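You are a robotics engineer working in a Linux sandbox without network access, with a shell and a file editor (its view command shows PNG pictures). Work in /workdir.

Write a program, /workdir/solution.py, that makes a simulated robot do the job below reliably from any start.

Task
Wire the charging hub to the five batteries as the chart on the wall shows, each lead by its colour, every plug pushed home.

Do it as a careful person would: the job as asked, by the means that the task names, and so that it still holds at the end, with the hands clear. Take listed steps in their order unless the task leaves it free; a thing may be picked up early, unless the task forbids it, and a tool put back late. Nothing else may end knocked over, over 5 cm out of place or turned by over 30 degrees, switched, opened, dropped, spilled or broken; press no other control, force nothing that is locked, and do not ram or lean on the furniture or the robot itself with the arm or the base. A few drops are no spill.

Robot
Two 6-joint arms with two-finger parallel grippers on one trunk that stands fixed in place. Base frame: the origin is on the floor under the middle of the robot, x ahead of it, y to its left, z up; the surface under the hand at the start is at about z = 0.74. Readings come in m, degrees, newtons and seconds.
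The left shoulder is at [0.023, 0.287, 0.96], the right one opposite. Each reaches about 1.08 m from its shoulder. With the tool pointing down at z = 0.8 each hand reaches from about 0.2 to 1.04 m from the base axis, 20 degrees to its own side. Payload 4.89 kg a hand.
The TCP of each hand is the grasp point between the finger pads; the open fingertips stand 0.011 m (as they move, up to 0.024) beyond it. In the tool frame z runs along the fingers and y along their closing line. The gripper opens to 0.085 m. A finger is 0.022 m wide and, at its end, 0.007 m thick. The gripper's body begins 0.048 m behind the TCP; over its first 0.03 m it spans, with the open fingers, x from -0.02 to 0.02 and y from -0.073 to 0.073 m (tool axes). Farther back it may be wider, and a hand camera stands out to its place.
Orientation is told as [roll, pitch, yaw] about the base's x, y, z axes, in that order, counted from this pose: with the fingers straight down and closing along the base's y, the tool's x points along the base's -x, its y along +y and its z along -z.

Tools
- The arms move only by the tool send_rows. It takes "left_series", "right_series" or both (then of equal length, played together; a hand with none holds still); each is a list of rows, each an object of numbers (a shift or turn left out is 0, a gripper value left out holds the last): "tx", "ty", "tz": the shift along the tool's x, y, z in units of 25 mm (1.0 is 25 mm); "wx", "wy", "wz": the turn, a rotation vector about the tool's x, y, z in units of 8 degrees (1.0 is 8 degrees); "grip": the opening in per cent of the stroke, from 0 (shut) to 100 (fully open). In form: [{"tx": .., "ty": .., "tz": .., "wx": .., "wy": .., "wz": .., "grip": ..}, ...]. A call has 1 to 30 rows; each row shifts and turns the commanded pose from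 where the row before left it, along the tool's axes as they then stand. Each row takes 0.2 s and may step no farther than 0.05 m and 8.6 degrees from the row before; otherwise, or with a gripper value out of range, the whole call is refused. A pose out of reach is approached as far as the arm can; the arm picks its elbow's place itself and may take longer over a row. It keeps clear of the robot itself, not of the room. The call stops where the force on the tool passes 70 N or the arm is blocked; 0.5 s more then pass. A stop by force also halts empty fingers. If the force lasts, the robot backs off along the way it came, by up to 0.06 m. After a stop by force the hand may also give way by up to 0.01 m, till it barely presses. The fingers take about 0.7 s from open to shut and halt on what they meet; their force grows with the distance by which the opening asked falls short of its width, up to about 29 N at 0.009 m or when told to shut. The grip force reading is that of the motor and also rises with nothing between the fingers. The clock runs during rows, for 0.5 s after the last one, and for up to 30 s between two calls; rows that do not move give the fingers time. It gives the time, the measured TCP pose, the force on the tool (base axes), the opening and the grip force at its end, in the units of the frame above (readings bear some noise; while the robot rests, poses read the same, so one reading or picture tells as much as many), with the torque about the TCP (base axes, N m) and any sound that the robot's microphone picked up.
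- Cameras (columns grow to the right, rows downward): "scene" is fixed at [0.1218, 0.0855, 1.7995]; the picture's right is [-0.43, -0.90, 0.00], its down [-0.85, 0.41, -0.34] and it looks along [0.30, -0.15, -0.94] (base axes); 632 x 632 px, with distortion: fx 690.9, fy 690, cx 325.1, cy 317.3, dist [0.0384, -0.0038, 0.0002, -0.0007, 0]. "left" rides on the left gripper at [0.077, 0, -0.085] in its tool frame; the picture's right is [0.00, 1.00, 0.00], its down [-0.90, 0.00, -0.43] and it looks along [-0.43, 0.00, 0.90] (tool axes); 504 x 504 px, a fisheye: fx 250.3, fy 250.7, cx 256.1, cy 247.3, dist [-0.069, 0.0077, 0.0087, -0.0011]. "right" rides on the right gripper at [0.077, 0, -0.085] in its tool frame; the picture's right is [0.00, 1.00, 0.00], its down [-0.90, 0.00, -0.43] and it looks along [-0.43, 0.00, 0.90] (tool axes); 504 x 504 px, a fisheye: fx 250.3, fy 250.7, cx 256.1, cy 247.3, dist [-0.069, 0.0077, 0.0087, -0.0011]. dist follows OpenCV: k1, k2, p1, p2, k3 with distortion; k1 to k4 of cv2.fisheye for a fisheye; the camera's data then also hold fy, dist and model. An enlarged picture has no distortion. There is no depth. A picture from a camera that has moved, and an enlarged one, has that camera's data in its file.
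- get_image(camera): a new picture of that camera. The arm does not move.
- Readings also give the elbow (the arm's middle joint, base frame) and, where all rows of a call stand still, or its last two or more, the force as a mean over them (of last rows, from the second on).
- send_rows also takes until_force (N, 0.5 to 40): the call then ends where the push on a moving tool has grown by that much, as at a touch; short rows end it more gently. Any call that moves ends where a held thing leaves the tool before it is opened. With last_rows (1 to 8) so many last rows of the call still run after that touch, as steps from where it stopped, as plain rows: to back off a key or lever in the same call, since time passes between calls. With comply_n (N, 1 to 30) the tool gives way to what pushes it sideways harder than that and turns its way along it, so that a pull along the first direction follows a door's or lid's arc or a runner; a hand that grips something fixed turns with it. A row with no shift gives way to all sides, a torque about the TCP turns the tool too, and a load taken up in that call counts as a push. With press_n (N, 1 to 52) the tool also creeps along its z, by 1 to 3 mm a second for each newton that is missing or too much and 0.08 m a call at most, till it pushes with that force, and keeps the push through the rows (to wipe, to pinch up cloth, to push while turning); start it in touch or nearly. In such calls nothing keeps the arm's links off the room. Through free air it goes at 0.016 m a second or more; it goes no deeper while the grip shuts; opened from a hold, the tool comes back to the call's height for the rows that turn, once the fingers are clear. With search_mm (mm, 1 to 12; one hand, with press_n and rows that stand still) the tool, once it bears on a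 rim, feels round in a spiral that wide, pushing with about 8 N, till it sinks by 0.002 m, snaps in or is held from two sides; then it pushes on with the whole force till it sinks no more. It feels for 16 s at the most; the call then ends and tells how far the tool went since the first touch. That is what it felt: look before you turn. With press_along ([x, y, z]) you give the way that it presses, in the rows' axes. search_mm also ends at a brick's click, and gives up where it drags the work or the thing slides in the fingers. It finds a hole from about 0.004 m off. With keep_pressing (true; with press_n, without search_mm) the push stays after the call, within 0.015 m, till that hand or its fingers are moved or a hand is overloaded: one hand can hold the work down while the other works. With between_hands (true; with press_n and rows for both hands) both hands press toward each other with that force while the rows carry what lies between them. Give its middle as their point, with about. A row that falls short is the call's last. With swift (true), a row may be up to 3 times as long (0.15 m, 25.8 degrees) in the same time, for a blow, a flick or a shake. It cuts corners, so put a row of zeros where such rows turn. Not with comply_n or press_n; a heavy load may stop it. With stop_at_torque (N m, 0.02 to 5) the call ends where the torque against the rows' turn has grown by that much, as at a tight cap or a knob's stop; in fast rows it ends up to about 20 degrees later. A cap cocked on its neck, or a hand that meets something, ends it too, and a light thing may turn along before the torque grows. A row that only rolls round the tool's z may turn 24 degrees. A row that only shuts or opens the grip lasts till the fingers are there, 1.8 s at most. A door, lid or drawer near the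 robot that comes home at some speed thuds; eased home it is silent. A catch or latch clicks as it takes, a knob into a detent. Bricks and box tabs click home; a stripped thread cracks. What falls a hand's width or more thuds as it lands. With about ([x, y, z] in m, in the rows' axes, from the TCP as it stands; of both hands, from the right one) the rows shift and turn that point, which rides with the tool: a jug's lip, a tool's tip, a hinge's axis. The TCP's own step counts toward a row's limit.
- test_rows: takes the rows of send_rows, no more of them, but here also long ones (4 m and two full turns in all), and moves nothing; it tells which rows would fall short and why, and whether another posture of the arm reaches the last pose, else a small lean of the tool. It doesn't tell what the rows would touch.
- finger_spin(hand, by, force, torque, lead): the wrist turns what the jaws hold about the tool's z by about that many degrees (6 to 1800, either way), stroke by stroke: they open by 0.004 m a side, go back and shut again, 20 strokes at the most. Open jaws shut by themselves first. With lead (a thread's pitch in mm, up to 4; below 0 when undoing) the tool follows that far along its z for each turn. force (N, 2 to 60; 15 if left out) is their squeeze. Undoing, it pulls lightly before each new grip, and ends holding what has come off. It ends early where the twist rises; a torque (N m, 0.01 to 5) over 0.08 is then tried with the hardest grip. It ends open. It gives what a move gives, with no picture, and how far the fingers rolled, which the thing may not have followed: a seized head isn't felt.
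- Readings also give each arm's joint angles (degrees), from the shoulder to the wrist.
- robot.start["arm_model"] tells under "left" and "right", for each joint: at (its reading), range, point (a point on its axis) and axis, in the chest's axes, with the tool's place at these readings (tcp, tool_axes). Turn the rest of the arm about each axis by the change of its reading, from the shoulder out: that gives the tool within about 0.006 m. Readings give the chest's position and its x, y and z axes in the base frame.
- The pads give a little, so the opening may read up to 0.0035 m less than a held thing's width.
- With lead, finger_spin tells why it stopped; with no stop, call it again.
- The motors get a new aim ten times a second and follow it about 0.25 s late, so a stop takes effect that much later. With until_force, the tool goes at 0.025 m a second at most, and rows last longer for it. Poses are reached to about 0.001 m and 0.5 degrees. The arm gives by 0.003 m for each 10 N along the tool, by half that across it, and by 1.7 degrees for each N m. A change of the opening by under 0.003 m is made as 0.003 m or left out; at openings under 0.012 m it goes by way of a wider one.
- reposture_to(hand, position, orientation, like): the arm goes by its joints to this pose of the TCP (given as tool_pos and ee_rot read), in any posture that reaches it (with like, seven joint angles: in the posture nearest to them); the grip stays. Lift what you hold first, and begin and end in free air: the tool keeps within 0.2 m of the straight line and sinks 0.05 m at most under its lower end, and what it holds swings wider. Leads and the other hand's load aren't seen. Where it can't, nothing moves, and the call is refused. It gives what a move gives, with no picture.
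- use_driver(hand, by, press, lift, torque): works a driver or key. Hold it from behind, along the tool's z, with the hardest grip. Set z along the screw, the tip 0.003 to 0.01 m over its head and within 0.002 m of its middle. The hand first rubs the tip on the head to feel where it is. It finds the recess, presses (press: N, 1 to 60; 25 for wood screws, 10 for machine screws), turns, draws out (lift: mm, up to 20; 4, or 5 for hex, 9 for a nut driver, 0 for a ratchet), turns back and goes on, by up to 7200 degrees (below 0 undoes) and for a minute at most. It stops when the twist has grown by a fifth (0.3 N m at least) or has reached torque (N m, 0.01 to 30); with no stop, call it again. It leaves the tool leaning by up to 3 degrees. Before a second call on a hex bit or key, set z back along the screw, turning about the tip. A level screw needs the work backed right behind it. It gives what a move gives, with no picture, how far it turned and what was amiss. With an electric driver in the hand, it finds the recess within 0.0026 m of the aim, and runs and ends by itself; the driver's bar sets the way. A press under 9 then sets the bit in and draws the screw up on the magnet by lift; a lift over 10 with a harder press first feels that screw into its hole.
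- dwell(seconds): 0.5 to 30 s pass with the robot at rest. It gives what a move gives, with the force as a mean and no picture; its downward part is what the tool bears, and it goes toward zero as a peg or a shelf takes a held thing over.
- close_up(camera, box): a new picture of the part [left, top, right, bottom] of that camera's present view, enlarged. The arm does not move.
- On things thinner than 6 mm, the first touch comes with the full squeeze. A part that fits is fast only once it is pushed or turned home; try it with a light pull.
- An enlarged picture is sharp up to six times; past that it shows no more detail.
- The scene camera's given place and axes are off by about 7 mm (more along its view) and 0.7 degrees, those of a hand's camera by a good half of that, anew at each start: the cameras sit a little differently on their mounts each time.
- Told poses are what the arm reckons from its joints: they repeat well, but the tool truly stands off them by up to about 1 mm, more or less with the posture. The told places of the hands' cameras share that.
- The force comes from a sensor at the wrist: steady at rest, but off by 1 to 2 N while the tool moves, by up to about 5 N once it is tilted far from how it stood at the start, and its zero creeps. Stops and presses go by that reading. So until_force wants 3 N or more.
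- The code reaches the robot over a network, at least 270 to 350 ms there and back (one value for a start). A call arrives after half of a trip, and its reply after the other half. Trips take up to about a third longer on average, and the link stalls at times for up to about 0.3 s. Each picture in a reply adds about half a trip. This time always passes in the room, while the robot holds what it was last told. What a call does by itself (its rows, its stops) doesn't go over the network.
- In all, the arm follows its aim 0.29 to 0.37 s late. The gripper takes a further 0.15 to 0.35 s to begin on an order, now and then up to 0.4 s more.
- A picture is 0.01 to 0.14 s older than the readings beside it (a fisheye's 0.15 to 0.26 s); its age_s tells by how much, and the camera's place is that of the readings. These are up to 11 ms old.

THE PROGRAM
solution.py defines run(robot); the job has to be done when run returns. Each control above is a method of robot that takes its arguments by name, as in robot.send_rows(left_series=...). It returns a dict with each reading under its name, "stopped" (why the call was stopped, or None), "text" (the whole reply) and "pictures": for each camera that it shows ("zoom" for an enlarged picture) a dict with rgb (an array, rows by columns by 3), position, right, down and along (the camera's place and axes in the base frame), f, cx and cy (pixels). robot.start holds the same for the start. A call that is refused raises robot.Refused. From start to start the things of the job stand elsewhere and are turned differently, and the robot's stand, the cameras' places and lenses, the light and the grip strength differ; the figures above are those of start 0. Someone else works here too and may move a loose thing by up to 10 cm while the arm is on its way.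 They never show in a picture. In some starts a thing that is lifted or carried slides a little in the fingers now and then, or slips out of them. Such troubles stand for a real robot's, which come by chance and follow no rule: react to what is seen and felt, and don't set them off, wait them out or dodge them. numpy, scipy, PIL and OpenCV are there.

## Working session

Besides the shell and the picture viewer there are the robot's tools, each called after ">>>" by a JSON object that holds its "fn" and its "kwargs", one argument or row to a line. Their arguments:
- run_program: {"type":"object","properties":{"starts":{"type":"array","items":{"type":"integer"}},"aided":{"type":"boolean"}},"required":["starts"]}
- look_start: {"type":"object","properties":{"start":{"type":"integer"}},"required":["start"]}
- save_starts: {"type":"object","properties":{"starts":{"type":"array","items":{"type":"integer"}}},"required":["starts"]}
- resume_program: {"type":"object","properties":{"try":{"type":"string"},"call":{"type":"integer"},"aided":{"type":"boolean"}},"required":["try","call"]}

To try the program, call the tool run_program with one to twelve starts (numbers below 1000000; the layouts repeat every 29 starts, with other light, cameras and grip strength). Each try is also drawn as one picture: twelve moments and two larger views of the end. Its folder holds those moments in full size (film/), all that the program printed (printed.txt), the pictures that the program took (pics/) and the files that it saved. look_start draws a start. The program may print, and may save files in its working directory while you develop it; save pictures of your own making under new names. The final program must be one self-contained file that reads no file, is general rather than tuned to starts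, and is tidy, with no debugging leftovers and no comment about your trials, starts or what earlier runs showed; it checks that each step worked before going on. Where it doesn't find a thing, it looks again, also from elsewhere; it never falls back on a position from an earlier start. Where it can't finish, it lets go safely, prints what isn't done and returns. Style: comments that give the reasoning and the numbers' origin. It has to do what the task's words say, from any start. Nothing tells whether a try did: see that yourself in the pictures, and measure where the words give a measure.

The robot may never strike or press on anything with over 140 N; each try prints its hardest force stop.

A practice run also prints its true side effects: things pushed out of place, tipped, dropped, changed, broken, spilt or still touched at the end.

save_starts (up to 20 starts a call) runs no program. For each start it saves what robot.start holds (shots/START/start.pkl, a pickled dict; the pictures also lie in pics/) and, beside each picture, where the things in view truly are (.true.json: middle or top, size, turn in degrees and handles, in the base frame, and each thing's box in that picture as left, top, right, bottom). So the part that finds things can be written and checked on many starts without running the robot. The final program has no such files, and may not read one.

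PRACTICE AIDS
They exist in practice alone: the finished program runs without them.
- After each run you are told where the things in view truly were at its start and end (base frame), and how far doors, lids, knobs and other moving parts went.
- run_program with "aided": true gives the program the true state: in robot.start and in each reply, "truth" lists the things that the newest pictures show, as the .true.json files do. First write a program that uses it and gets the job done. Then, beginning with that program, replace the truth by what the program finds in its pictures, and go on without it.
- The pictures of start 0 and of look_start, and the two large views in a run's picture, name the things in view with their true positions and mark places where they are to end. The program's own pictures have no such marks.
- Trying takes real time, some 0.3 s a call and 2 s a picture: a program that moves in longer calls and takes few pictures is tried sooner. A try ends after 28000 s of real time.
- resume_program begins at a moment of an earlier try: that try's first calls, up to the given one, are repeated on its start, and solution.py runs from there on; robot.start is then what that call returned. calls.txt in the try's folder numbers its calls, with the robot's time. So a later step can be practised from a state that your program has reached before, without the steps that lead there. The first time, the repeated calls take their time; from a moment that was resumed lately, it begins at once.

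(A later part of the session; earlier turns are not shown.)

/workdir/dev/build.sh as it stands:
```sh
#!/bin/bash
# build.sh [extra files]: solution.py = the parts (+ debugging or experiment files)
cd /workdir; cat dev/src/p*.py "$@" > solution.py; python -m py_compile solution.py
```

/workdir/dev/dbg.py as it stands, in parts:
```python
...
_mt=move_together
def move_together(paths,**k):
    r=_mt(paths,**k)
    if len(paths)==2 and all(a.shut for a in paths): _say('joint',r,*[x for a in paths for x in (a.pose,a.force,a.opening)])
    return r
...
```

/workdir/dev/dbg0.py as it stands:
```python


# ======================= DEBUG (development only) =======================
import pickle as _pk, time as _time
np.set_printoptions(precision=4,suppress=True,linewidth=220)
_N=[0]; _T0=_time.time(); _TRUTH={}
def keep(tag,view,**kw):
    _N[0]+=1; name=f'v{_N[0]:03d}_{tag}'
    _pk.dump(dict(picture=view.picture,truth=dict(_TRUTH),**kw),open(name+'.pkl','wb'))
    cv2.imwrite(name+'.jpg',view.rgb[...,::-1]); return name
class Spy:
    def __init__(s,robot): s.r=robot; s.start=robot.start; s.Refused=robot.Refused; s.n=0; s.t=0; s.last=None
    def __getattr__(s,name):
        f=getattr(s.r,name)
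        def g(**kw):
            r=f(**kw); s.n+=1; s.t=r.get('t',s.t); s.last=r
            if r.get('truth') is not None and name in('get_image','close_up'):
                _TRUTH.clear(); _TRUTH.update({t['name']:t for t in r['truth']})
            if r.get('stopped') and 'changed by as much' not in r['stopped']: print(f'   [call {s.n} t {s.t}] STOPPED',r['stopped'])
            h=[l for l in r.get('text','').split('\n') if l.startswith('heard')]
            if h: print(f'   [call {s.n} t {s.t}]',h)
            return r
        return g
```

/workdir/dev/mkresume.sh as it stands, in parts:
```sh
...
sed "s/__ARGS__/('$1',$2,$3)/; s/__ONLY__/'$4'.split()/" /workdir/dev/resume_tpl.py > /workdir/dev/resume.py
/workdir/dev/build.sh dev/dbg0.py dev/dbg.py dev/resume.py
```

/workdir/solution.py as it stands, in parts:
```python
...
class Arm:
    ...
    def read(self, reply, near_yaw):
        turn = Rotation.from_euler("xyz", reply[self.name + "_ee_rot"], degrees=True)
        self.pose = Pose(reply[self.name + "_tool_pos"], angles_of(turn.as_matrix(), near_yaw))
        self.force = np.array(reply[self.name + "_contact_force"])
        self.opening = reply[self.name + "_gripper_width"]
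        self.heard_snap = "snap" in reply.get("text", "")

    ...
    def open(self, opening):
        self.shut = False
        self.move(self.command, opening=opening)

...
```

```bash
cd /workdir; cat dev/src/p3_plugs.py; cat dev/src/p2_station.py
```

```text
# --- Plugs -------------------------------------------------------------------
@dataclass(frozen=True, eq=False)
class Plug:
    """A plug's pose: the middle of its body's front, and axes ahead, left, up."""
    colour: str
    kind: Kind
    front: np.ndarray
    axes: np.ndarray

    @property
    def key(self):
        return self.colour, self.kind

    @property
    def heading(self):
        return heading_of(self.axes[:, 0])

    @property
    def pitch(self):
        return np.degrees(np.arcsin(self.axes[2, 0]))

    @property
    def roll(self):
        return np.degrees(np.arctan2(self.axes[2, 1], self.axes[2, 2]))

    @property
    def on_its_side(self):
        return abs(self.roll) > 45

    @property
    def middle(self):
        return self.ahead(-BODY_LENGTH / 2)

    @property
    def tip(self):
        return self.ahead(self.kind.blade)

    @property
    def tail(self):
        return self.ahead(-BODY_LENGTH - SLEEVE_LENGTH)

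    def ahead(self, distance):
        return self.front + distance * self.axes[:, 0]

    def width_between(self, tilt):
        """The most that its body can measure between pads of this tilt."""
        doubt = 15 if abs(self.roll) > 3 else 0     # a picture tells a roll only roughly
        angles = np.radians(self.roll - tilt + np.linspace(-doubt, doubt, 7))
        core = np.array([self.kind.width, BODY_THICKNESS]) - 2 * BODY_ROUNDING
        return max(core @ np.abs([np.cos(angles), np.sin(angles)])) + 2 * BODY_ROUNDING

    def solids(self):
        return [self.front + points @ self.axes.T for points in plug_solids(self.kind)]

    def lowest(self):
        return min(self.solids()[0][:, 2].min(), self.tip[2] - BLADE_THICKNESS / 2)

    def moved(self, shift, turn=(0.0, 0.0, 0.0)):
        """Shifted along its own axes and turned about its middle."""
        axes = self.axes @ Rotation.from_rotvec(turn, degrees=True).as_matrix()
        front = self.middle + self.axes @ shift + BODY_LENGTH / 2 * axes[:, 0]
        return replace(self, front=front, axes=axes)

    def carried(self, start, end):
        """This plug after a ride with the tool from one pose to another."""
        turn = end.axes @ start.axes.T
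        return replace(self, front=end.position + turn @ (self.front - start.position),
                       axes=turn @ self.axes)


@lru_cache(maxsize=None)
def plug_solids(kind):
    """Points on a plug's convex parts: rounded body, sleeve, start of the cord."""
    signs = np.array([(i, j, k) for i in (-1, 1) for j in (-1, 1) for k in (-1, 1)])
    arc = np.array([unit(np.array(v, float)) for v in np.ndindex(3, 3, 3) if max(v) == 2])
    core = np.array([BODY_LENGTH, kind.width, BODY_THICKNESS]) / 2 - BODY_ROUNDING
    body = (signs[:, None] * (core + BODY_ROUNDING * arc)).reshape(-1, 3) - BODY_LENGTH / 2 * X
    phase = np.linspace(0, 2 * np.pi, 16, endpoint=False)[:, None]
    ring = np.cos(phase) * Y + np.sin(phase) * Z
    tail = BODY_LENGTH + SLEEVE_LENGTH
    sleeve = np.vstack([SLEEVE_RADII[0] * ring - BODY_LENGTH * X, SLEEVE_RADII[1] * ring - tail * X])
    cord = np.vstack([CORD_RADIUS * ring - tail * X, CORD_RADIUS * ring - (tail + 0.02) * X])
    return body, sleeve, cord


# A place on a cord: how far it is from the plug, and which way the plug lies.
CordPlace = namedtuple("CordPlace", "length point heading shows")


class TopView:
    """The lead colours on a level plane, seen from above with +x upward.

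    Of two views, the first gives the left half and the second the right half.
    From afar cords are blurred and pale; such count too in the range of x that
    is given as bare, where nothing but the bench lies behind them.
    """

    def __init__(self, views, centre, size, resolution, bare=(0.0, 0.0)):
        self.views, self.centre, self.resolution = views, np.array(centre, float), resolution
        halves = [colour_strengths(view.rectify(self.centre, -Y, -X, size, resolution), view.bench_chroma)
                  for view in views]
        rows, columns = halves[0]["red"].shape
        self.middle = (np.array([columns, rows]) - 1) / 2
        self.strength = {
            colour: np.hstack([halves[0][colour][:, :columns // 2],
                               halves[-1][colour][:, columns // 2:]]).clip(0, 1)
            for colour in COLOURS}
        # A lead ends at half its own strength.  Grey things reach about 0.3.
        smooth = {colour: cv2.GaussianBlur(strength, (0, 0), 0.6)
                  for colour, strength in self.strength.items()}
        peak = cv2.dilate(np.max(list(smooth.values()), axis=0), np.ones((5, 5)))
        x = self.centre[0] - plane_grid(size, resolution)[1]
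        least = np.maximum(0.55 * peak, np.where((bare[0] < x) & (x < bare[1]), 0.12, 0.4))
        self.leads = {colour: (strength > least).astype(np.float32)
                      for colour, strength in smooth.items()}

    def points(self, pixels):
        offset = (np.asarray(pixels) - self.middle) * self.resolution
        return self.centre - offset[..., :1] * Y - offset[..., 1:] * X

    def pixels(self, points):
        return self.middle - (np.asarray(points) - self.centre)[..., 1::-1] / self.resolution

    def sample(self, picture, points):
        pixels = self.pixels(points).astype(np.float32)
        return cv2.remap(picture, pixels.reshape(1, -1, 2), None, cv2.INTER_LINEAR).reshape(pixels.shape[:-1])

    def shows_at(self, point):
        """Where a point above the plane comes to lie in this picture."""
        return self.views[0 if point[1] > self.centre[1] else -1].onto_plane(point, Z, self.centre[2])

    def cut_out(self, picture, centre, heading, size):
        """A part of the picture, turned so that the heading points to the right."""
        half = np.round(np.array(size) / self.resolution / 2).astype(int)
        sin, cos = np.sin(np.radians(heading)), np.cos(np.radians(heading))
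        turn = np.array([[-sin, cos], [-cos, -sin]])
        warp = np.column_stack([turn, self.pixels(centre) - turn @ half])
        return cv2.warpAffine(picture, warp, tuple(2 * half + 1),
                              flags=cv2.INTER_LINEAR | cv2.WARP_INVERSE_MAP)

    def foreign(self, colour):
        """Where the leads of the other colours are."""
        return np.max([lead for name, lead in self.leads.items() if name != colour], axis=0)

    def thick(self, picture):
        """The parts of a picture of leads that are plugs: all that is over 9 mm wide."""
        width = int(0.0095 / self.resolution)
        return cv2.morphologyEx(picture, cv2.MORPH_OPEN, np.ones((width, width)))

    def crowding(self, plug, other=None):
        """What lies where the fingers must go: (blocked, cord at left, cord at right).

        Fingers can stand on a cord beside the plug, but neither on one that
        crosses the plug nor on another plug.  All other leads count, unless the
        colour of one is given.
        """
        size, half_width = (0.05, 0.066), plug.kind.width / 2
        foreign = self.leads[other] if other else self.foreign(plug.colour)
        foreign = self.cut_out(foreign, self.shows_at(plug.ahead(-GRIP_PLACE)), plug.heading, size)
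        thick = self.thick(foreign)
        a, b = plane_grid(size, self.resolution)
        beside = abs(a) < PAD_HALF_WIDTH + 0.002
        over = beside & (abs(b) < half_width - 0.0015)
        under_fingers = beside & (abs(b) < half_width + GRIP_PLAY + PAD_THICKNESS + 0.001)
        blocked = foreign[over].mean() > 0.05 or thick[under_fingers].mean() > 0.01
        return blocked, *(foreign[under_fingers & (side * b < 0)].mean() > 0.025 for side in (1, -1))

    def trace_cord(self, plug):
        """Follow the cord from a plug in steps of 6 mm for as long as it shows."""
        point, heading, places = self.shows_at(plug.tail), plug.heading, []
        turns, reach = np.arange(-32, 33, 4), np.arange(0.003, 0.02, 0.002)[:, None, None]
        for length in np.arange(0.006, CORD_LENGTH, 0.006):
            angles = np.radians(heading + turns)
            ways = -np.column_stack([np.cos(angles), np.sin(angles), 0 * angles])
            seen = self.sample(self.strength[plug.colour], point + reach * ways)
            best = np.argmax(seen.mean(0) - abs(turns) / 400)   # straight on where it is hidden
            point, heading = point + 0.006 * ways[best], heading + turns[best]
            places.append(CordPlace(length, point, heading, seen[:3, best].min() > 0.16))
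            if len(places) > 8 and not any(place.shows for place in places[-9:]):
                break
        while places and not places[-1].shows:
            places.pop()
        return places

    def covers(self, plug):
        """{colour: how near to the plug that lead lies on top of this one}."""
        places = [(0.0, plug.ahead(-back)) for back in np.arange(0.002, 0.04, 0.002)]
        places += [(place.length, place.point + forth * turned(place.heading)[:, 0])
                   for place in self.trace_cord(plug) if not place.shows for forth in (-0.001, 0.001, 0.003)]
        lengths, points = map(np.array, zip(*places))
        on_top = {colour: self.sample(lead, points) > 0.5
                  for colour, lead in self.leads.items() if colour != plug.colour}
        return {colour: lengths[seen].min() for colour, seen in on_top.items() if seen.any()}

    def plugs(self, colour):
        """The plugs of this colour, the most plug-like first.

        A disc of 11 mm nearly fits into a plug's body but not into a cord, so
        only the places that fill half of it need the full pattern.
        """
        a, b = plane_grid((0.011, 0.011), self.resolution)
        disc = (np.hypot(a, b) <= 0.0055).astype(np.float32)
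        filled = cv2.filter2D(self.strength[colour], -1, disc / disc.sum())
        found = []
        while len(found) < 4 and filled.max() > 0.5:
            peak = cv2.minMaxLoc(filled)[3]
            found.append(self.match_plug(colour, self.points(peak)))
            for place in (peak, self.pixels(found[-1][1].ahead(-0.02))):
                cv2.circle(filled, np.round(place).astype(int), int(0.026 / self.resolution), 0, -1)
        return [plug for score, plug in sorted(found, key=lambda item: -item[0]) if score > 0.72]

    def match_plug(self, colour, near):
        """Score and pose of the best fit of body, sleeve and start of cord.

        The pattern's width suits both kinds, which are told apart later.
        """
        width, half = 0.014, BODY_LENGTH / 2
        a, b = plane_grid((0.064, 0.032), self.resolution)
        half_width = np.select([a > half, a > -half, a > -half - SLEEVE_LENGTH],
                               [-1.0, width / 2, np.mean(SLEEVE_RADII)], CORD_RADIUS)
        pattern = ((half_width - abs(b)) / self.resolution + 0.5).clip(0, 1).astype(np.float32)
        pattern = cv2.GaussianBlur(pattern, (0, 0), 0.0012 / self.resolution)

        def fit(heading):
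            part = self.cut_out(self.strength[colour], near, heading, (0.092, 0.044))
            return *best_match(cv2.matchTemplate(part, pattern, cv2.TM_CCOEFF_NORMED)), heading

        rough = max(map(fit, range(-180, 180, 15)), key=lambda item: item[0])[2]
        score, place, heading = max(map(fit, range(rough - 9, rough + 10, 3)), key=lambda item: item[0])
        axes = turned(heading)
        front = near + axes @ [place[0] * self.resolution + half, -place[1] * self.resolution, 0]
        across = self.cut_out(self.strength[colour], front - half * axes[:, 0], heading, (0.016, 0.03))
        seen_width = (across.mean(1) > across.max() / 2).sum() * self.resolution
        return score, Plug(colour, WIDE if seen_width > WIDE.width - 0.001 else SMALL, front, axes)


def outside_distance(pixels, cloud):
    """How far the pixels lie outside the convex outline of a cloud of pixels."""
    hull = cloud[cv2.convexHull(cloud.astype(np.float32), returnPoints=False).ravel()]
    edges = np.roll(hull, -1, axis=0) - hull
    normals = edges[:, ::-1] * (1, -1) / np.maximum(np.linalg.norm(edges, axis=1), 1e-9)[:, None]
    return (pixels @ normals.T - (hull * normals).sum(1)).max(1)


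# How far a plug may be from its guessed pose (ahead, left, up, roll, pitch, yaw),
# and by how much blur and shade may make its outline fatter or thinner.
LYING = np.array([0.004, 0.004, 0.0005, 1.0, 3.0, 5.0, 0.0002])
TUMBLED = np.array([0.008, 0.006, 0.008, 25.0, 12.0, 10.0, 0.0001])
HELD = np.array([0.004, 0.001, 0.001, 8.0, 5.0, 1.0, 0.0004])
SLID = np.array([0.004, 0.001, 0.004, 8.0, 5.0, 1.0, 0.0004])
IN_PORT = np.array([0.002, 0.002, 0.001, 2.0, 3.0, 6.0, 0.0001])


class Outline:
    """The edge of a plug's colour in an enlarged picture, to fit its shape to."""

    def __init__(self, view, guess):
        self.view = view
        strength = colour_strengths(view.rgb, view.bench_chroma)[guess.colour]
        strength = cv2.GaussianBlur(strength, (0, 0), 1.0)
        inside = np.zeros(strength.shape, np.uint8)
        cv2.fillConvexPoly(inside, self.hull(guess).round().astype(np.int32), 1)
        level = np.percentile(strength[inside > 0], 75) if inside.any() else 0.0
        contours, _ = cv2.findContours((strength > level / 2).astype(np.uint8),
                                       cv2.RETR_EXTERNAL, cv2.CHAIN_APPROX_NONE)
        edge = np.vstack(contours)[::3, 0].astype(float) if level > 0.4 else np.zeros((0, 2))
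        self.edge = edge[np.all((edge > 1) & (edge < np.array(strength.shape[::-1]) - 2), axis=1)]

    def hull(self, plug):
        return cv2.convexHull(self.view.project(plug.solids()[0]).astype(np.float32))

    def distances(self, plug, fatness, pixels):
        """How far the pixels lie outside the plug, and the part that is nearest."""
        parts = [outside_distance(pixels, self.view.project(solid)) for solid in plug.solids()]
        return np.min(parts, axis=0) * self.view.pixel_size(plug.middle) + fatness, np.argmin(parts, axis=0)

    def fit(self, guess, spread, contact=None):
        """The plug that fits best, and the share of its outline that is borne out.

        One picture tells the distance poorly.  contact helps with that: given a
        plug, it tells how many tolerances that is off what it is known to touch.
        """
        def placed(values):
            steps = values * spread
            # Unbounded, the fatness would let one kind of plug pass for the other.
            return guess.moved(steps[:3], steps[3:6]), np.clip(values[6], -2.5, 2.5) * spread[6]

        def misfit(values, pixels, tolerance):
            plug, fatness = placed(values)
            errors = np.arctan(self.distances(plug, fatness, pixels)[0] / tolerance) * tolerance
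            # Neighbouring pixels err alike: they count as 40 readings good to 0.2 mm.
            return np.concatenate([errors / 0.0002 * np.sqrt(40 / len(pixels)), values,
                                   [contact(plug)] if contact else []])

        values = np.zeros(7)
        for tolerance in (min(0.003, spread[0]), 0.0008, 0.0003):
            distance, part = self.distances(*placed(values), self.edge)
            pixels = self.edge[(abs(distance) < 2.5 * tolerance) & (part < 2)]  # the cord may bend
            if len(pixels) < 20:
                return guess, 0.0
            values = least_squares(misfit, values, args=(pixels, tolerance), method="lm",
                                   xtol=1e-3, ftol=1e-3, max_nfev=120).x
        plug, fatness = placed(values)
        distance, part = self.distances(plug, fatness, self.edge)
        borne_out = 3 * np.sum((abs(distance) < 0.0005) & (part == 0))  # every third pixel is kept
        return plug, borne_out / cv2.arcLength(self.hull(plug), True)


def fit_loose_plug(view, rough, kinds, bench):
    """A loose plug's kind and pose, or None.

    Mostly it lies flat.  But its cord is springy and may turn it on its side or
    hold its tail up; then it still touches the bench somewhere.
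    """
    def resting(kind, roll, pitch):
        plug = replace(rough, kind=kind).moved(np.zeros(3), (0, -pitch, 0)).moved(np.zeros(3), (roll, 0, 0))
        seen_at = view.onto_plane(plug.middle, Z, plug.middle[2] + bench - plug.lowest())
        return replace(plug, front=plug.front + seen_at - plug.middle)

    def best(fits):
        return max(fits, key=lambda fit: fit[1])

    outline = Outline(view, rough)
    plug, share = best(outline.fit(resting(kind, 0, 0), LYING) for kind in kinds)
    if share < 0.8:
        other, other_share = best(
            outline.fit(resting(kind, roll, pitch), TUMBLED, lambda plug: (plug.lowest() - bench) / 0.001)
            for kind in kinds for roll, pitch in ((90, 0), (0, -15), (50, -15), (-50, -15)))
        if other_share > share + 0.08:      # more freedom always fits a little better
            plug, share = other, other_share
    if abs(plug.roll) > 90:     # both faces are alike
        plug = plug.moved(np.zeros(3), (180, 0, 0))
    return plug if share > 0.45 else None
# --- Hub, batteries and chart ------------------------------------------------
def spot_station(view, kind):
    """The middle port's rough place, from the station's outline seen from above.

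    Hub and batteries are both colder in colour than the bench; the hub is also
    darker, the batteries are lighter, with dark gaps between them.
    """
    length, depth, height = kind.box
    centre, resolution = np.array([0.55, 0.0, BENCH_GUESS + height]), 0.002
    top = view.rectify(centre, -Y, -X, (1.3, 0.5), resolution).astype(np.float32) + 4
    a, b = plane_grid((length + 0.04, depth + 0.04), resolution)
    inside = (abs(a) < length / 2) & (abs(b) < depth / 2)
    cells = abs((a + kind.pitch / 2) % kind.pitch - kind.pitch / 2) < depth / 2
    shade = np.where(inside, np.where(cells & (kind is SMALL), 0.5, -1.0), 0.0)
    pairs = ((np.log(top.mean(2)), shade), (np.log(top[..., 0] / top[..., 2]), -1.0 * inside))
    score, (right, down) = best_match(sum(
        cv2.matchTemplate(picture, cv2.GaussianBlur(pattern.astype(np.float32), (0, 0), 1.5),
                          cv2.TM_CCOEFF_NORMED) for picture, pattern in pairs) / 2)
    if score < 0.45:
        return None
    return (centre - (right * Y + down * X) * resolution
            - depth / 2 * X + (PORT_HEIGHT - height) * Z)


def port_scores(view, kind, centre, reach, resolution, margin=0.003):
    """How well a port fits at each place of the face within reach of a point."""
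    size = np.array(kind.frame) + 2 * margin
    a, b = plane_grid(size, resolution)
    pattern = np.full(a.shape, kind.shades[0], np.float32)
    for (width, height), shade in zip((kind.frame, kind.hole), kind.shades[1:]):
        cover = (((width / 2 - abs(a)) / resolution + 0.5).clip(0, 1)
                 * ((height / 2 - abs(b)) / resolution + 0.5).clip(0, 1))
        pattern += (cover * (shade - pattern)).astype(np.float32)
    blur = max(0.7 * view.pixel_size(centre), 0.00025) / resolution
    pattern = cv2.GaussianBlur(pattern, (0, 0), blur, sigmaY=1.4 * blur)
    face = view.rectify(centre, -Y, -Z, size + 2 * np.array(reach), resolution)
    return cv2.matchTemplate(face.astype(np.float32).mean(2), pattern, cv2.TM_CCOEFF_NORMED)


def find_port(view, kind, guess, reach, margin=0.003):
    """The port's middle on the plane of the guess, or None."""
    resolution = max(0.6 * view.pixel_size(guess), 0.0001)
    score, place = best_match(port_scores(view, kind, guess, (reach, reach), resolution, margin))
    if score < 0.7 or max(abs(place)) * resolution > reach - 0.0003:
        return None
    return guess - (place[0] * Y + place[1] * Z) * resolution


def row_of_ports(kind, middle, yaw=0.0):
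    """The five ports from left to right."""
    return middle + np.arange(2, -3, -1)[:, None] * kind.pitch * turned(yaw)[:, 1]


def find_port_row(view, kind, guess):
    """The middle port's place where five ports fit at once, or None.

    The guess may be more than a pitch off.  If it is off in depth as well, the
    row looks too long or too short on its plane, so several scales are tried.
    """
    resolution = 0.0004
    scores = port_scores(view, kind, guess, (2 * kind.pitch + 0.09, 0.025), resolution)
    scores = cv2.dilate(scores, np.ones((5, 7), np.uint8))
    best_score, middle = 0.55, None
    for scale in np.linspace(0.88, 1.12, 25):
        pitch = round(scale * kind.pitch / resolution)
        span = scores.shape[1] - 4 * pitch
        score, (right, down) = best_match(
            np.min([scores[:, i * pitch:i * pitch + span] for i in range(5)], axis=0))
        if score > best_score:
            seen = guess - (right * Y + down * Z) * resolution
            best_score, middle = score, view.origin + (seen - view.origin) / scale
    return middle


def adjust_ports(views, kind, middle):
    """Ports and the camera's mount error that agree best with all views, or None."""
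    guess = np.concatenate([np.zeros(6), middle, [0.0]])    # mount error, middle port, yaw
    sightings = []

    def misfit(values):
        ports = row_of_ports(kind, values[6:9], values[9])
        parts = [values[:3] / 0.004, values[3:6] / 0.007]   # the mount's stated error
        for view, numbers, pixels in sightings:
            error = View(view.picture, values[:6]).project(ports[numbers]) - pixels
            parts.append(error.ravel() * view.pixel_size(middle) / 0.00015)
        return np.concatenate(parts)

    for reach in (0.014, 0.003):    # the second pass looks where the first one points
        sightings.clear()
        for view in views:
            view = View(view.picture, guess[:6])
            found = {number: find_port(view, kind, port, reach)
                     for number, port in enumerate(row_of_ports(kind, guess[6:9], guess[9]))}
            numbers = [number for number, port in found.items() if port is not None]
            if numbers:
                sightings.append((view, numbers, view.project([found[n] for n in numbers])))
        if len(sightings) < 4 or len({n for _, numbers, _ in sightings for n in numbers}) < 5:
            return None
        fit = least_squares(misfit, guess, x_scale=[0.001] * 9 + [0.1], loss="soft_l1")
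        guess = fit.x
    if np.percentile(abs(fit.fun), 75) > 4:     # 0.6 mm
        return None
    return row_of_ports(kind, guess[6:9], guess[9]), guess[:6]


def read_chart(view, centre):
    """{(colour, kind): port number} as drawn on the wall; empty if it isn't clear.

    Each colour's line ends in a plug symbol under a hub port at the top and in
    one over a battery at the bottom.  Both rows run from left to right, as the
    labels on hub and batteries do, so a symbol's rank in its row is its port.
    """
    resolution = 0.001
    wall = view.rectify(centre, -Y, -Z, (0.6, 0.26), resolution)
    ends = {kind: {} for kind in KINDS}
    for colour, strength in colour_strengths(wall, view.bench_chroma).items():
        # The symbols are 14 mm and more across; this removes lines and specks.
        solid = cv2.morphologyEx((strength > 0.6).astype(np.uint8), cv2.MORPH_OPEN,
                                 np.ones((10, 10), np.uint8))
        _, _, boxes, middles = cv2.connectedComponentsWithStats(solid)
        symbols = sorted((tuple(m[::-1]) for m, box in zip(middles[1:], boxes[1:])
                          if box[cv2.CC_STAT_AREA] < 900))
        if len(symbols) < 2:
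            return {}
        ends[WIDE][colour], ends[SMALL][colour] = symbols[0], symbols[-1]
    chart = {}
    for kind, symbols in ends.items():
        order = sorted(symbols, key=lambda colour: symbols[colour][1])
        heights, places = np.array([symbols[colour] for colour in order]).T
        gaps = np.diff(places)
        if np.ptp(heights) > 0.3 * gaps.mean() or np.ptp(gaps) > 0.3 * gaps.mean():
            return {}       # not five evenly spaced symbols on one line
        chart.update({(colour, kind): number for number, colour in enumerate(order)})
    return chart
```

```bash
cd /workdir; python - <<'E'
s=open('dev/dbg.py').read()
s=s.replace("def move_together(paths,**k):\n    r=_mt(paths,**k)","def move_together(paths,*a,**k):\n    r=_mt(paths,*a,**k)")
open('dev/dbg.py','w').write(s)
E
dev/build.sh dev/dbg0.py dev/dbg.py; grep -n "_mt" solution.py; cat dev/brief.sh
```

```text
1780:_mt=move_together
1782:    r=_mt(paths,*a,**k)
#!/bin/bash
# brief.sh run : the log without the routine lines
grep -vE " tip \[|  port |heard: snap|work_on ->|put_down ->|moved \[" /workdir/runs/$1/log.txt | sed -E 's/ +/ /g; s/0000//g; s/true yaw/ty/; s/\[ /[/g' | cut -c1-${2:-170}
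```

>>> {"fn": "run_program", "kwargs": {
  "starts": [12,19],
  "aided": true
}}

```text
start 12: the program ran to its end; ended at 457 s after 261 calls; force stops 0; side effects: none; picture: runs/032_start12/film.png
truly, at the start (base frame, m): red lead middle [0.416, 0.162, 0.742]; red wide plug middle [0.404, 0.435, 0.744], turned 5.0 degrees; red small plug middle [0.44, -0.109, 0.744], turned -177.0 degrees; blue lead middle [0.391, -0.052, 0.743]; blue wide plug middle [0.406, 0.221, 0.747], turned 2.0 degrees; blue small plug middle [0.346, -0.32, 0.744], turned 171.0 degrees; yellow lead middle [0.456, 0.039, 0.742]; yellow wide plug middle [0.443, 0.313, 0.744], turned 3.0 degrees; yellow small plug middle [0.468, -0.234, 0.744], turned -177.0 degrees; green lead middle [0.379, -0.036, 0.742]; green wide plug middle [0.357, 0.237, 0.744], turned 5.0 degrees; green small plug middle [0.405, -0.305, 0.744], turned 176.0 degrees; orange lead middle [0.307, 0.057, 0.742]; orange wide plug middle [0.286, 0.331, 0.744], turned 4.0 degrees; orange small plug middle [0.327, -0.215, 0.744], turned -176.0 degrees
truly, at the end (base frame, m): red lead middle [0.393, 0.081, 0.751]; red wide plug middle [0.477, 0.271, 0.776], turned -90.0 degrees; red small plug middle [0.475, -0.115, 0.776], turned -90.0 degrees; blue lead middle [0.355, 0.083, 0.752]; blue wide plug middle [0.476, 0.233, 0.776], turned -90.0 degrees; blue small plug middle [0.475, -0.003, 0.776], turned -90.0 degrees; yellow lead middle [0.401, -0.006, 0.75]; yellow wide plug middle [0.476, 0.195, 0.776], turned -90.0 degrees; yellow small plug middle [0.475, -0.227, 0.776], turned -90.0 degrees; green lead middle [0.341, 0.044, 0.756]; green wide plug middle [0.476, 0.157, 0.776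], turned -90.0 degrees; green small plug middle [0.475, -0.059, 0.777], turned -91.0 degrees; orange lead middle [0.349, -0.029, 0.755]; orange wide plug middle [0.477, 0.119, 0.776], turned -90.0 degrees; orange small plug middle [0.475, -0.171, 0.775], turned -90.0 degrees
home 10 steps 14 drags 1 tows 0 putdowns 0 asides 0 snaps 10 pops 0 failedmoves 0 real 1029

start 19: the program ran to its end; ended at 510 s after 303 calls; force stops 0; side effects: none; picture: runs/032_start19/film.png
truly, at the start (base frame, m): red lead middle [0.416, 0.022, 0.742]; red wide plug middle [0.421, 0.296, 0.744], turned -1.0 degrees; red small plug middle [0.411, -0.252, 0.744], turned 180.0 degrees; blue lead middle [0.325, -0.126, 0.742]; blue wide plug middle [0.318, 0.148, 0.744], turned 2.0 degrees; blue small plug middle [0.333, -0.399, 0.744], turned -178.0 degrees; yellow lead middle [0.472, -0.128, 0.742]; yellow wide plug middle [0.476, 0.147, 0.745], turned 6.0 degrees; yellow small plug middle [0.461, -0.401, 0.744], turned 178.0 degrees; green lead middle [0.51, 0.003, 0.743]; green wide plug middle [0.5, 0.278, 0.744], turned 2.0 degrees; green small plug middle [0.519, -0.27, 0.744], turned -178.0 degrees; orange lead middle [0.477, 0.084, 0.742]; orange wide plug middle [0.532, 0.351, 0.744], turned -11.0 degrees; orange small plug middle [0.437, -0.184, 0.744], turned -178.0 degrees
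truly, at the end (base frame, m): red lead middle [0.427, -0.021, 0.754]; red wide plug middle [0.526, 0.171, 0.776], turned -90.0 degrees; red small plug middle [0.525, -0.215, 0.776], turned -90.0 degrees; blue lead middle [0.393, 0.015, 0.755]; blue wide plug middle [0.526, 0.133, 0.776], turned -90.0 degrees; blue small plug middle [0.525, -0.103, 0.776], turned -90.0 degrees; yellow lead middle [0.442, -0.12, 0.752]; yellow wide plug middle [0.526, 0.095, 0.776], turned -89.0 degrees; yellow small plug middle [0.525, -0.327, 0.776], turned -90.0 degrees; green lead middle [0.426, -0.044, 0.753]; green wide plug middle [0.526, 0.057, 0.776], turned -90.0 degrees; green small plug middle [0.525, -0.159, 0.776], turned -90.0 degrees; orange lead middle [0.416, -0.109, 0.753]; orange wide plug middle [0.526, 0.019, 0.776], turned -90.0 degrees; orange small plug middle [0.525, -0.271, 0.776], turned -90.0 degrees
home 10 steps 15 drags 1 tows 0 putdowns 2 asides 2 snaps 10 pops 0 failedmoves 0 real 1153
   [call 177 t 298.2] STOPPED stopped in row 7 (right hand): the held thing left the tool; the commanded pose is now the measured one
```

```bash
cd /workdir; cp -r dev/src dev/src_032; dev/brief.sh 032_start12 200
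```

```text
 23 23.5 find_ports -> None ([0.4926 0.2709 0.7761 0.493 0.1189 0.7761], [0.4899 -0.0031 0.7745 0.4899 -0.2271 0.7745]) ([-0.0009 0.0004 -0.0004 -0.0062 -0.0046 -0.0003], [0.0021 0.001 -0.0006 0.0023 
 29 33.5 find_chart -> None bA b2 gB g4 oD o5 rC r1 yE y3 
 32 37.2 survey v021 real 76 rW(-87,434,93) rS(-54,-111,-87) oW(-205,329,93) oS(-166,-216,-84) yW(-48,312,93) yS(-26,-235,-87) gW(-134,235,96) gS(-89,-306,-93) bW(-84,220,93) bS(-149,-322,-99) 
 32 37.2 next_lead -> (<yellow wide [443.1 312.1 745.3] a[93. 0. 0.]>, <yellow small [465.1 -234.7 745.3] a[-87. 0. -0.]>)
 32 37.2 pick_up (<yellow small [465.1 -234.7 745.3] a[-87. 0. -0.]>, <yellow wide [443.1 312.1 745.3] a[93. 0. 0.]>)
 32 37.2 pick_up -> ()
 34 37.2 survey v023 real 82 rW(-87,434,93) rS(-54,-111,-87) oW(-205,329,93) oS(-166,-216,-84) yW(-48,312,93) yS(-26,-235,-87) gW(-134,235,96) gS(-89,-306,-93) bW(-84,220,93) bS(-149,-322,-99) 
 34 37.2 next_lead -> (<yellow wide [443.1 311.8 745.3] a[93. 0. 0.]>, <yellow small [465.1 -234.7 745.3] a[-87. 0. -0.]>)
 34 37.2 move_aside <yellow small [465.1 -234.7 745.3] a[-87. 0. -0.]>
 34 37.2 move_aside -> False
 34 37.2 drag_out <yellow small [465.1 -234.7 745.3] a[-87. 0. -0.]>
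 37 44.8 loose v024_examine <yellow small [466.4 -235.2 743.7] a[-87.4 0. 0.1]> 0.8800 err [-1.6 0.8 -0.3] ty -87. tilt 90 (0.7400, 0.7490)
 40 51.1 touch_down -> 0.0001 right <[469.4 -235.2 772.3] [0. 0. 0.]>
 43 61.0 drag_out -> True
 46 62.8 survey v026 real 124 rW(-87,434,93) rS(-55,-111,-87) oW(-205,329,93) oS(-166,-216,-84) yW(-48,312,93) yS(-54,-235,-96) gW(-133,235,93) gS(-89,-306,-93) bW(-84,220,93) bS(-149,-321,-99) 
 46 62.8 next_lead -> (<green wide [358.1 234.9 745.3] a[93. 0. 0.]>, <green small [402.2 -306.1 745.3] a[-93. 0. -0.]>)
 46 62.8 pick_up (<green wide [358.1 234.9 745.3] a[93. 0. 0.]>, <green small [402.2 -306.1 745.3] a[-93. 0. -0.]>)
 49 69.9 loose v027_examine <green wide [357.6 237.6 743.8] a[95.4 -0. -0.5]> 0.8900 err [0.6 0.1 -0.2] ty 95. tilt 90 (0.7400, 0.7490)
 52 76.2 touch_down -> 0.0011 left <[358.1 231.7 763.3] [95.4 0. 0. ]>
 53 77.9 light -> 0.0168 asked 0.0170 force 0.4000
 54 79.5 close -> 0.0168 19.3000 z 1.4000
 57 84.3 loose v028_examine <green small [403.6 -306.4 743.7] a[-94.4 -0.1 -0.1]> 0.8800 err [-1.3 0.6 -0.2] ty -94. tilt 90 (0.7400, 0.7490)
 60 91.0 touch_down -> 0.0004 right <[404. -300.4 763.3] [-94.4 0. 0. ]>
 61 92.5 light -> 0.0132 asked 0.0130 force 0.1000
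 62 94.1 close -> 0.0132 23.8000 z 0.6000
 63 98.5 joint True <[431.4 157.4 864.3] [0.2 -0.4 0.5]> [-0.5 0.1 -0.3] 0.0172 <[431.5 -182.3 863.5] [-0. 0.2 -0.2]> [0.1 0. -0.3] 0.0132
 63 98.5 pick_up -> ((left, <green wide [6.3 -0. -20.9] a[0. 0. -0.5]>, <green wide [357.6 237.6 743.8] a[95.4 -0. -0.5]>), (right, <green small [5.6 0. -20.1] a[-0. -0. 0.]>, <green small [403.6 -306
 63 98.5 plug_in left <green wide [6.3 -0. -20.9] a[0. 0. -0.5]>
 65 101.0 carry -> True <[450.4 156.8 796.9] [0.1 -0. 0.5]>
 73 116.6 plug_in -> True
 73 116.6 plug_in right <green small [5.6 0. -20.1] a[-0. -0. 0.]>
 76 121.0 carry -> True <[451.3 -59.1 794.7] [0. 0. -0.]>
 84 135.8 plug_in -> True
 87 138.2 survey v032 real 303 rW(-88,434,93) rS(-55,-111,-87) oW(-205,329,96) oS(-169,-214,-75) yW(-48,312,93) yS(-54,-235,-96) bW(-84,220,93) bS(-151,-319,-87) 
 87 138.2 next_lead -> (<blue wide [407. 219.7 745.3] a[93. 0. 0.]>, <blue small [340.6 -319.3 745.3] a[-87. 0. -0.]>)
 87 138.2 pick_up (<blue wide [407. 219.7 745.3] a[93. 0. 0.]>, <blue small [340.6 -319.3 745.3] a[-87. 0. -0.]>)
 90 144.8 loose v033_examine <blue wide [407. 222.3 745.3] a[92.4 14.7 -1.1]> 0.8800 err [1. 0.8 -1.7] ty 92. tilt 89 (0.7400, 0.7540)
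 93 152.9 touch_down -> 0.0011 left <[407.2 216.3 763.3] [92.4 0. 0. ]>
 94 154.6 light -> 0.0184 asked 0.0179 force 0.7000
 95 156.2 close -> 0.0184 19.5000 z 1.3000
 98 160.4 loose v034_examine <blue small [341.7 -319.2 743.8] a[-86.2 -0.1 0.5]> 0.8800 err [-1.5 -0.2 -0.3] ty -86. tilt 90 (0.7400, 0.7490)
 101 166.8 touch_down -> 0.0004 right <[341.3 -313.2 763.3] [-86.2 0. 0. ]>
 102 168.4 light -> 0.0132 asked 0.0130 force 0.1000
 103 170.1 close -> 0.0128 23.7000 z 0.6000
 104 174.5 joint True <[431.9 234.8 864.6] [-0.2 -7.3 1.2]> [-0.7 -1. -0.2] 0.0188 <[432. -106.2 864. ] [-0.3 0. -0.5]> [0.4 -0.5 0.3] 0.0132
 104 174.5 pick_up -> ((left, <blue wide [6.2 -0. -19.3] a[0. 7.4 -1.1]>, <blue wide [407. 222.3 745.3] a[92.4 14.7 -1.1]>), (right, <blue small [5.6 0. -20.1] a[-0. 0.1 0.5]>, <blue small [341.7 -319
 104 174.5 plug_in left <blue wide [6.2 -0. -19.3] a[0. 7.4 -1.1]>
 106 176.9 carry -> True <[450.2 235.2 795. ] [0.1 -7.4 1.1]>
 114 192.6 plug_in -> True
 114 192.6 plug_in right <blue small [5.6 0. -20.1] a[-0. 0.1 0.5]>
 117 197.1 carry -> True <[451.5 -3.1 794.7] [0. -0.1 -0.5]>
 125 211.6 plug_in -> True
 128 214.1 survey v038 real 476 rW(-87,434,93) rS(-55,-110,-87) oW(-205,329,96) oS(-175,-210,-75) yW(-48,311,93) yS(-54,-235,-96) 
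 128 214.1 next_lead -> (<yellow wide [443.3 311.5 745.3] a[93. 0. 0.]>, <yellow small [437.5 -234.8 745.3] a[-96. 0. -0.]>)
 128 214.1 pick_up (<yellow wide [443.3 311.5 745.3] a[93. 0. 0.]>, <yellow small [437.5 -234.8 745.3] a[-96. 0. -0.]>)
 131 220.2 loose v039_examine <yellow wide [443.9 314.1 743.7] a[92.8 -0.1 -0.2]> 0.8900 err [0.9 0.6 -0.3] ty 93. tilt 90 (0.7400, 0.7490)
 134 226.7 touch_down -> 0.0005 left <[442.1 308. 765. ] [92.8 -5.5 0. ]>
 135 228.3 light -> 0.0172 asked 0.0174 force 0.6000
 136 230.5 close -> 0.0172 22.5000 z 2.4000
 139 234.9 loose v040_examine <yellow small [439. -235.4 743.8] a[-96.5 0.6 0.8]> 0.8700 err [-1.8 0.6 -0.3] ty -97. tilt 90 (0.7400, 0.7490)
 142 241.3 touch_down -> -0.0001 right <[434.5 -228.9 766.4] [-96.5 13. 0. ]>
 143 242.8 light -> 0.0140 asked 0.0139 force 0.2000
 144 244.5 close -> 0.0140 24.4000 z 3.
 145 249.0 joint True <[431.9 196.2 864.4] [0.1 -2.8 0.1]> [-0.5 -0.6 -0.2] 0.0176 <[431.9 -146.9 863.4] [-0.2 5.9 -1. ]> [0.2 0.8 0.1] 0.0140
 145 249.0 pick_up -> ((left, <yellow wide [6. -0. -22.1] a[0. 2.6 -0.1]>, <yellow wide [443.9 314.1 743.7] a[92.8 -0.1 -0.2]>), (right, <yellow small [5.6 -0. -23.1] a[0.2 -6.1 1. ]>, <yellow small [
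 145 249.0 plug_in left <yellow wide [6. -0. -22.1] a[0. 2.6 -0.1]>
 147 251.4 carry -> True <[450.7 195.8 798.2] [0.1 -2.6 0.1]>
 155 266.6 plug_in -> True
 155 266.6 plug_in right <yellow small [5.6 -0. -23.1] a[0.2 -6.1 1. ]>
 158 275.8 carry -> True <[451.7 -229.5 797.5] [-0.2 6.1 -1. ]>
 166 290.5 plug_in -> True
 169 292.5 survey v044 real 672 rW(-88,434,93) rS(-55,-111,-87) oW(-205,329,93) oS(-175,-210,-72) 
 169 292.5 next_lead -> (<red wide [403.5 434. 745.3] a[93. 0. 0.]>, <red small [436.8 -110.8 745.3] a[-87. 0. -0.]>)
 169 292.5 pick_up (<red wide [403.5 434. 745.3] a[93. 0. 0.]>, <red small [436.8 -110.8 745.3] a[-87. 0. -0.]>)
 172 298.7 loose v045_examine <red wide [404.3 436.2 743.8] a[94.7 -0.1 0.6]> 0.9000 err [0.4 0.7 -0.3] ty 95. tilt 90 (0.7400, 0.7490)
 175 305.4 touch_down -> 0.0008 left <[404.8 430.3 763.3] [94.7 0. 0. ]>
 176 306.8 light -> 0.0172 asked 0.0170 force 0.
 177 308.6 close -> 0.0168 23.6000 z 1.1000
 180 312.7 loose v046_examine <red small [439.2 -111.3 743.7] a[-86.3 0.5 -0.3]> 0.8800 err [-0.9 -0.3 -0.3] ty -87. tilt 90 (0.7400, 0.7490)
 183 319.4 touch_down -> -0.0002 right <[436.2 -105.5 765.2] [-86.3 7.2 0. ]>
 184 321.0 light -> 0.0136 asked 0.0135 force 0.7000
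 185 322.6 close -> 0.0136 22.4000 z 1.7000
 186 327.0 joint True <[431.5 271. 864.5] [0.2 0.2 -0.3]> [-1. -0.4 0.2] 0.0172 <[431. -70.7 864.3] [0.1 3.5 0.5]> [0. 0. -0.2] 0.0136
 186 327.0 pick_up -> ((left, <red wide [6.2 -0. -20.7] a[0. -0. 0.4]>, <red wide [404.3 436.2 743.8] a[94.7 -0.1 0.6]>), (right, <red small [6.6 0. -21.4] a[-0. -3.4 -0.3]>, <red small [439.2 -111.3 
 186 327.0 plug_in left <red wide [6.2 -0. -20.7] a[0. -0. 0.4]>
 188 329.4 carry -> True <[450.6 270.8 796.8] [0.1 0. -0.4]>
 196 345.3 plug_in -> True
 196 345.3 plug_in right <red small [6.6 0. -21.4] a[-0. -3.4 -0.3]>
 199 353.1 carry -> True <[450.2 -116.4 795.9] [0.1 3.4 0.3]>
 207 368.6 plug_in -> True
 210 370.6 survey v050 real 856 oW(-205,329,93) oS(-175,-210,-72) 
 210 370.6 next_lead -> (<orange wide [285.9 328.9 745.3] a[93. 0. 0.]>, <orange small [316.8 -210.1 745.3] a[-72. 0. -0.]>)
 210 370.6 pick_up (<orange wide [285.9 328.9 745.3] a[93. 0. 0.]>, <orange small [316.8 -210.1 745.3] a[-72. 0. -0.]>)
 213 376.6 loose v051_examine <orange wide [286.2 331.6 743.7] a[92.9 0.6 -0.4]> 0.9000 err [0.3 1.1 -0.3] ty 92. tilt 90 (0.7400, 0.7490)
 216 383.4 touch_down -> 0.0006 left <[290.5 325.8 766.2] [92.9 10. 0. ]>
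 217 384.8 light -> 0.0180 asked 0.0176 force 0.
 218 386.4 close -> 0.0176 23.5000 z 3.5000
 221 390.2 loose v052_examine <orange small [318.2 -210.9 743.7] a[-73.7 -0. -0.4]> 0.8800 err [-1.3 -0. -0.2] ty -74. tilt 90 (0.7400, 0.7490)
 224 396.7 touch_down -> 0.0006 right <[316.5 -205.2 763.3] [-73.7 0. 0. ]>
 225 398.3 light -> 0.0132 asked 0.0130 force 0.1000
 226 399.9 close -> 0.0128 23.8000 z 0.7000
 227 404.4 joint True <[431.5 117.4 864.4] [0.2 4.8 0.3]> [-0.7 -0.6 -0.4] 0.0176 <[431.5 -221.5 864.2] [-0.2 0.1 0.5]> [-0.1 0.5 0.4] 0.0132
 227 404.4 pick_up -> ((left, <orange wide [5.7 0. -23.4] a[-0.1 -4.7 -0.3]>, <orange wide [286.2 331.6 743.7] a[92.9 0.6 -0.4]>), (right, <orange small [6. -0. -20.3] a[0. 0. -0.5]>, <orange small [3
 227 404.4 plug_in left <orange wide [5.7 0. -23.4] a[-0.1 -4.7 -0.3]>
 229 406.9 carry -> True <[451.2 116.8 799.4] [0.2 4.7 0.4]>
 237 422.1 plug_in -> True
 237 422.1 plug_in right <orange small [6. -0. -20.3] a[0. 0. -0.5]>
 240 426.2 carry -> True <[450.7 -171.1 794.7] [0. -0. 0.5]>
 248 441.6 plug_in -> True
 248 441.6 inspect
 260 446.2 inspect -> True
```

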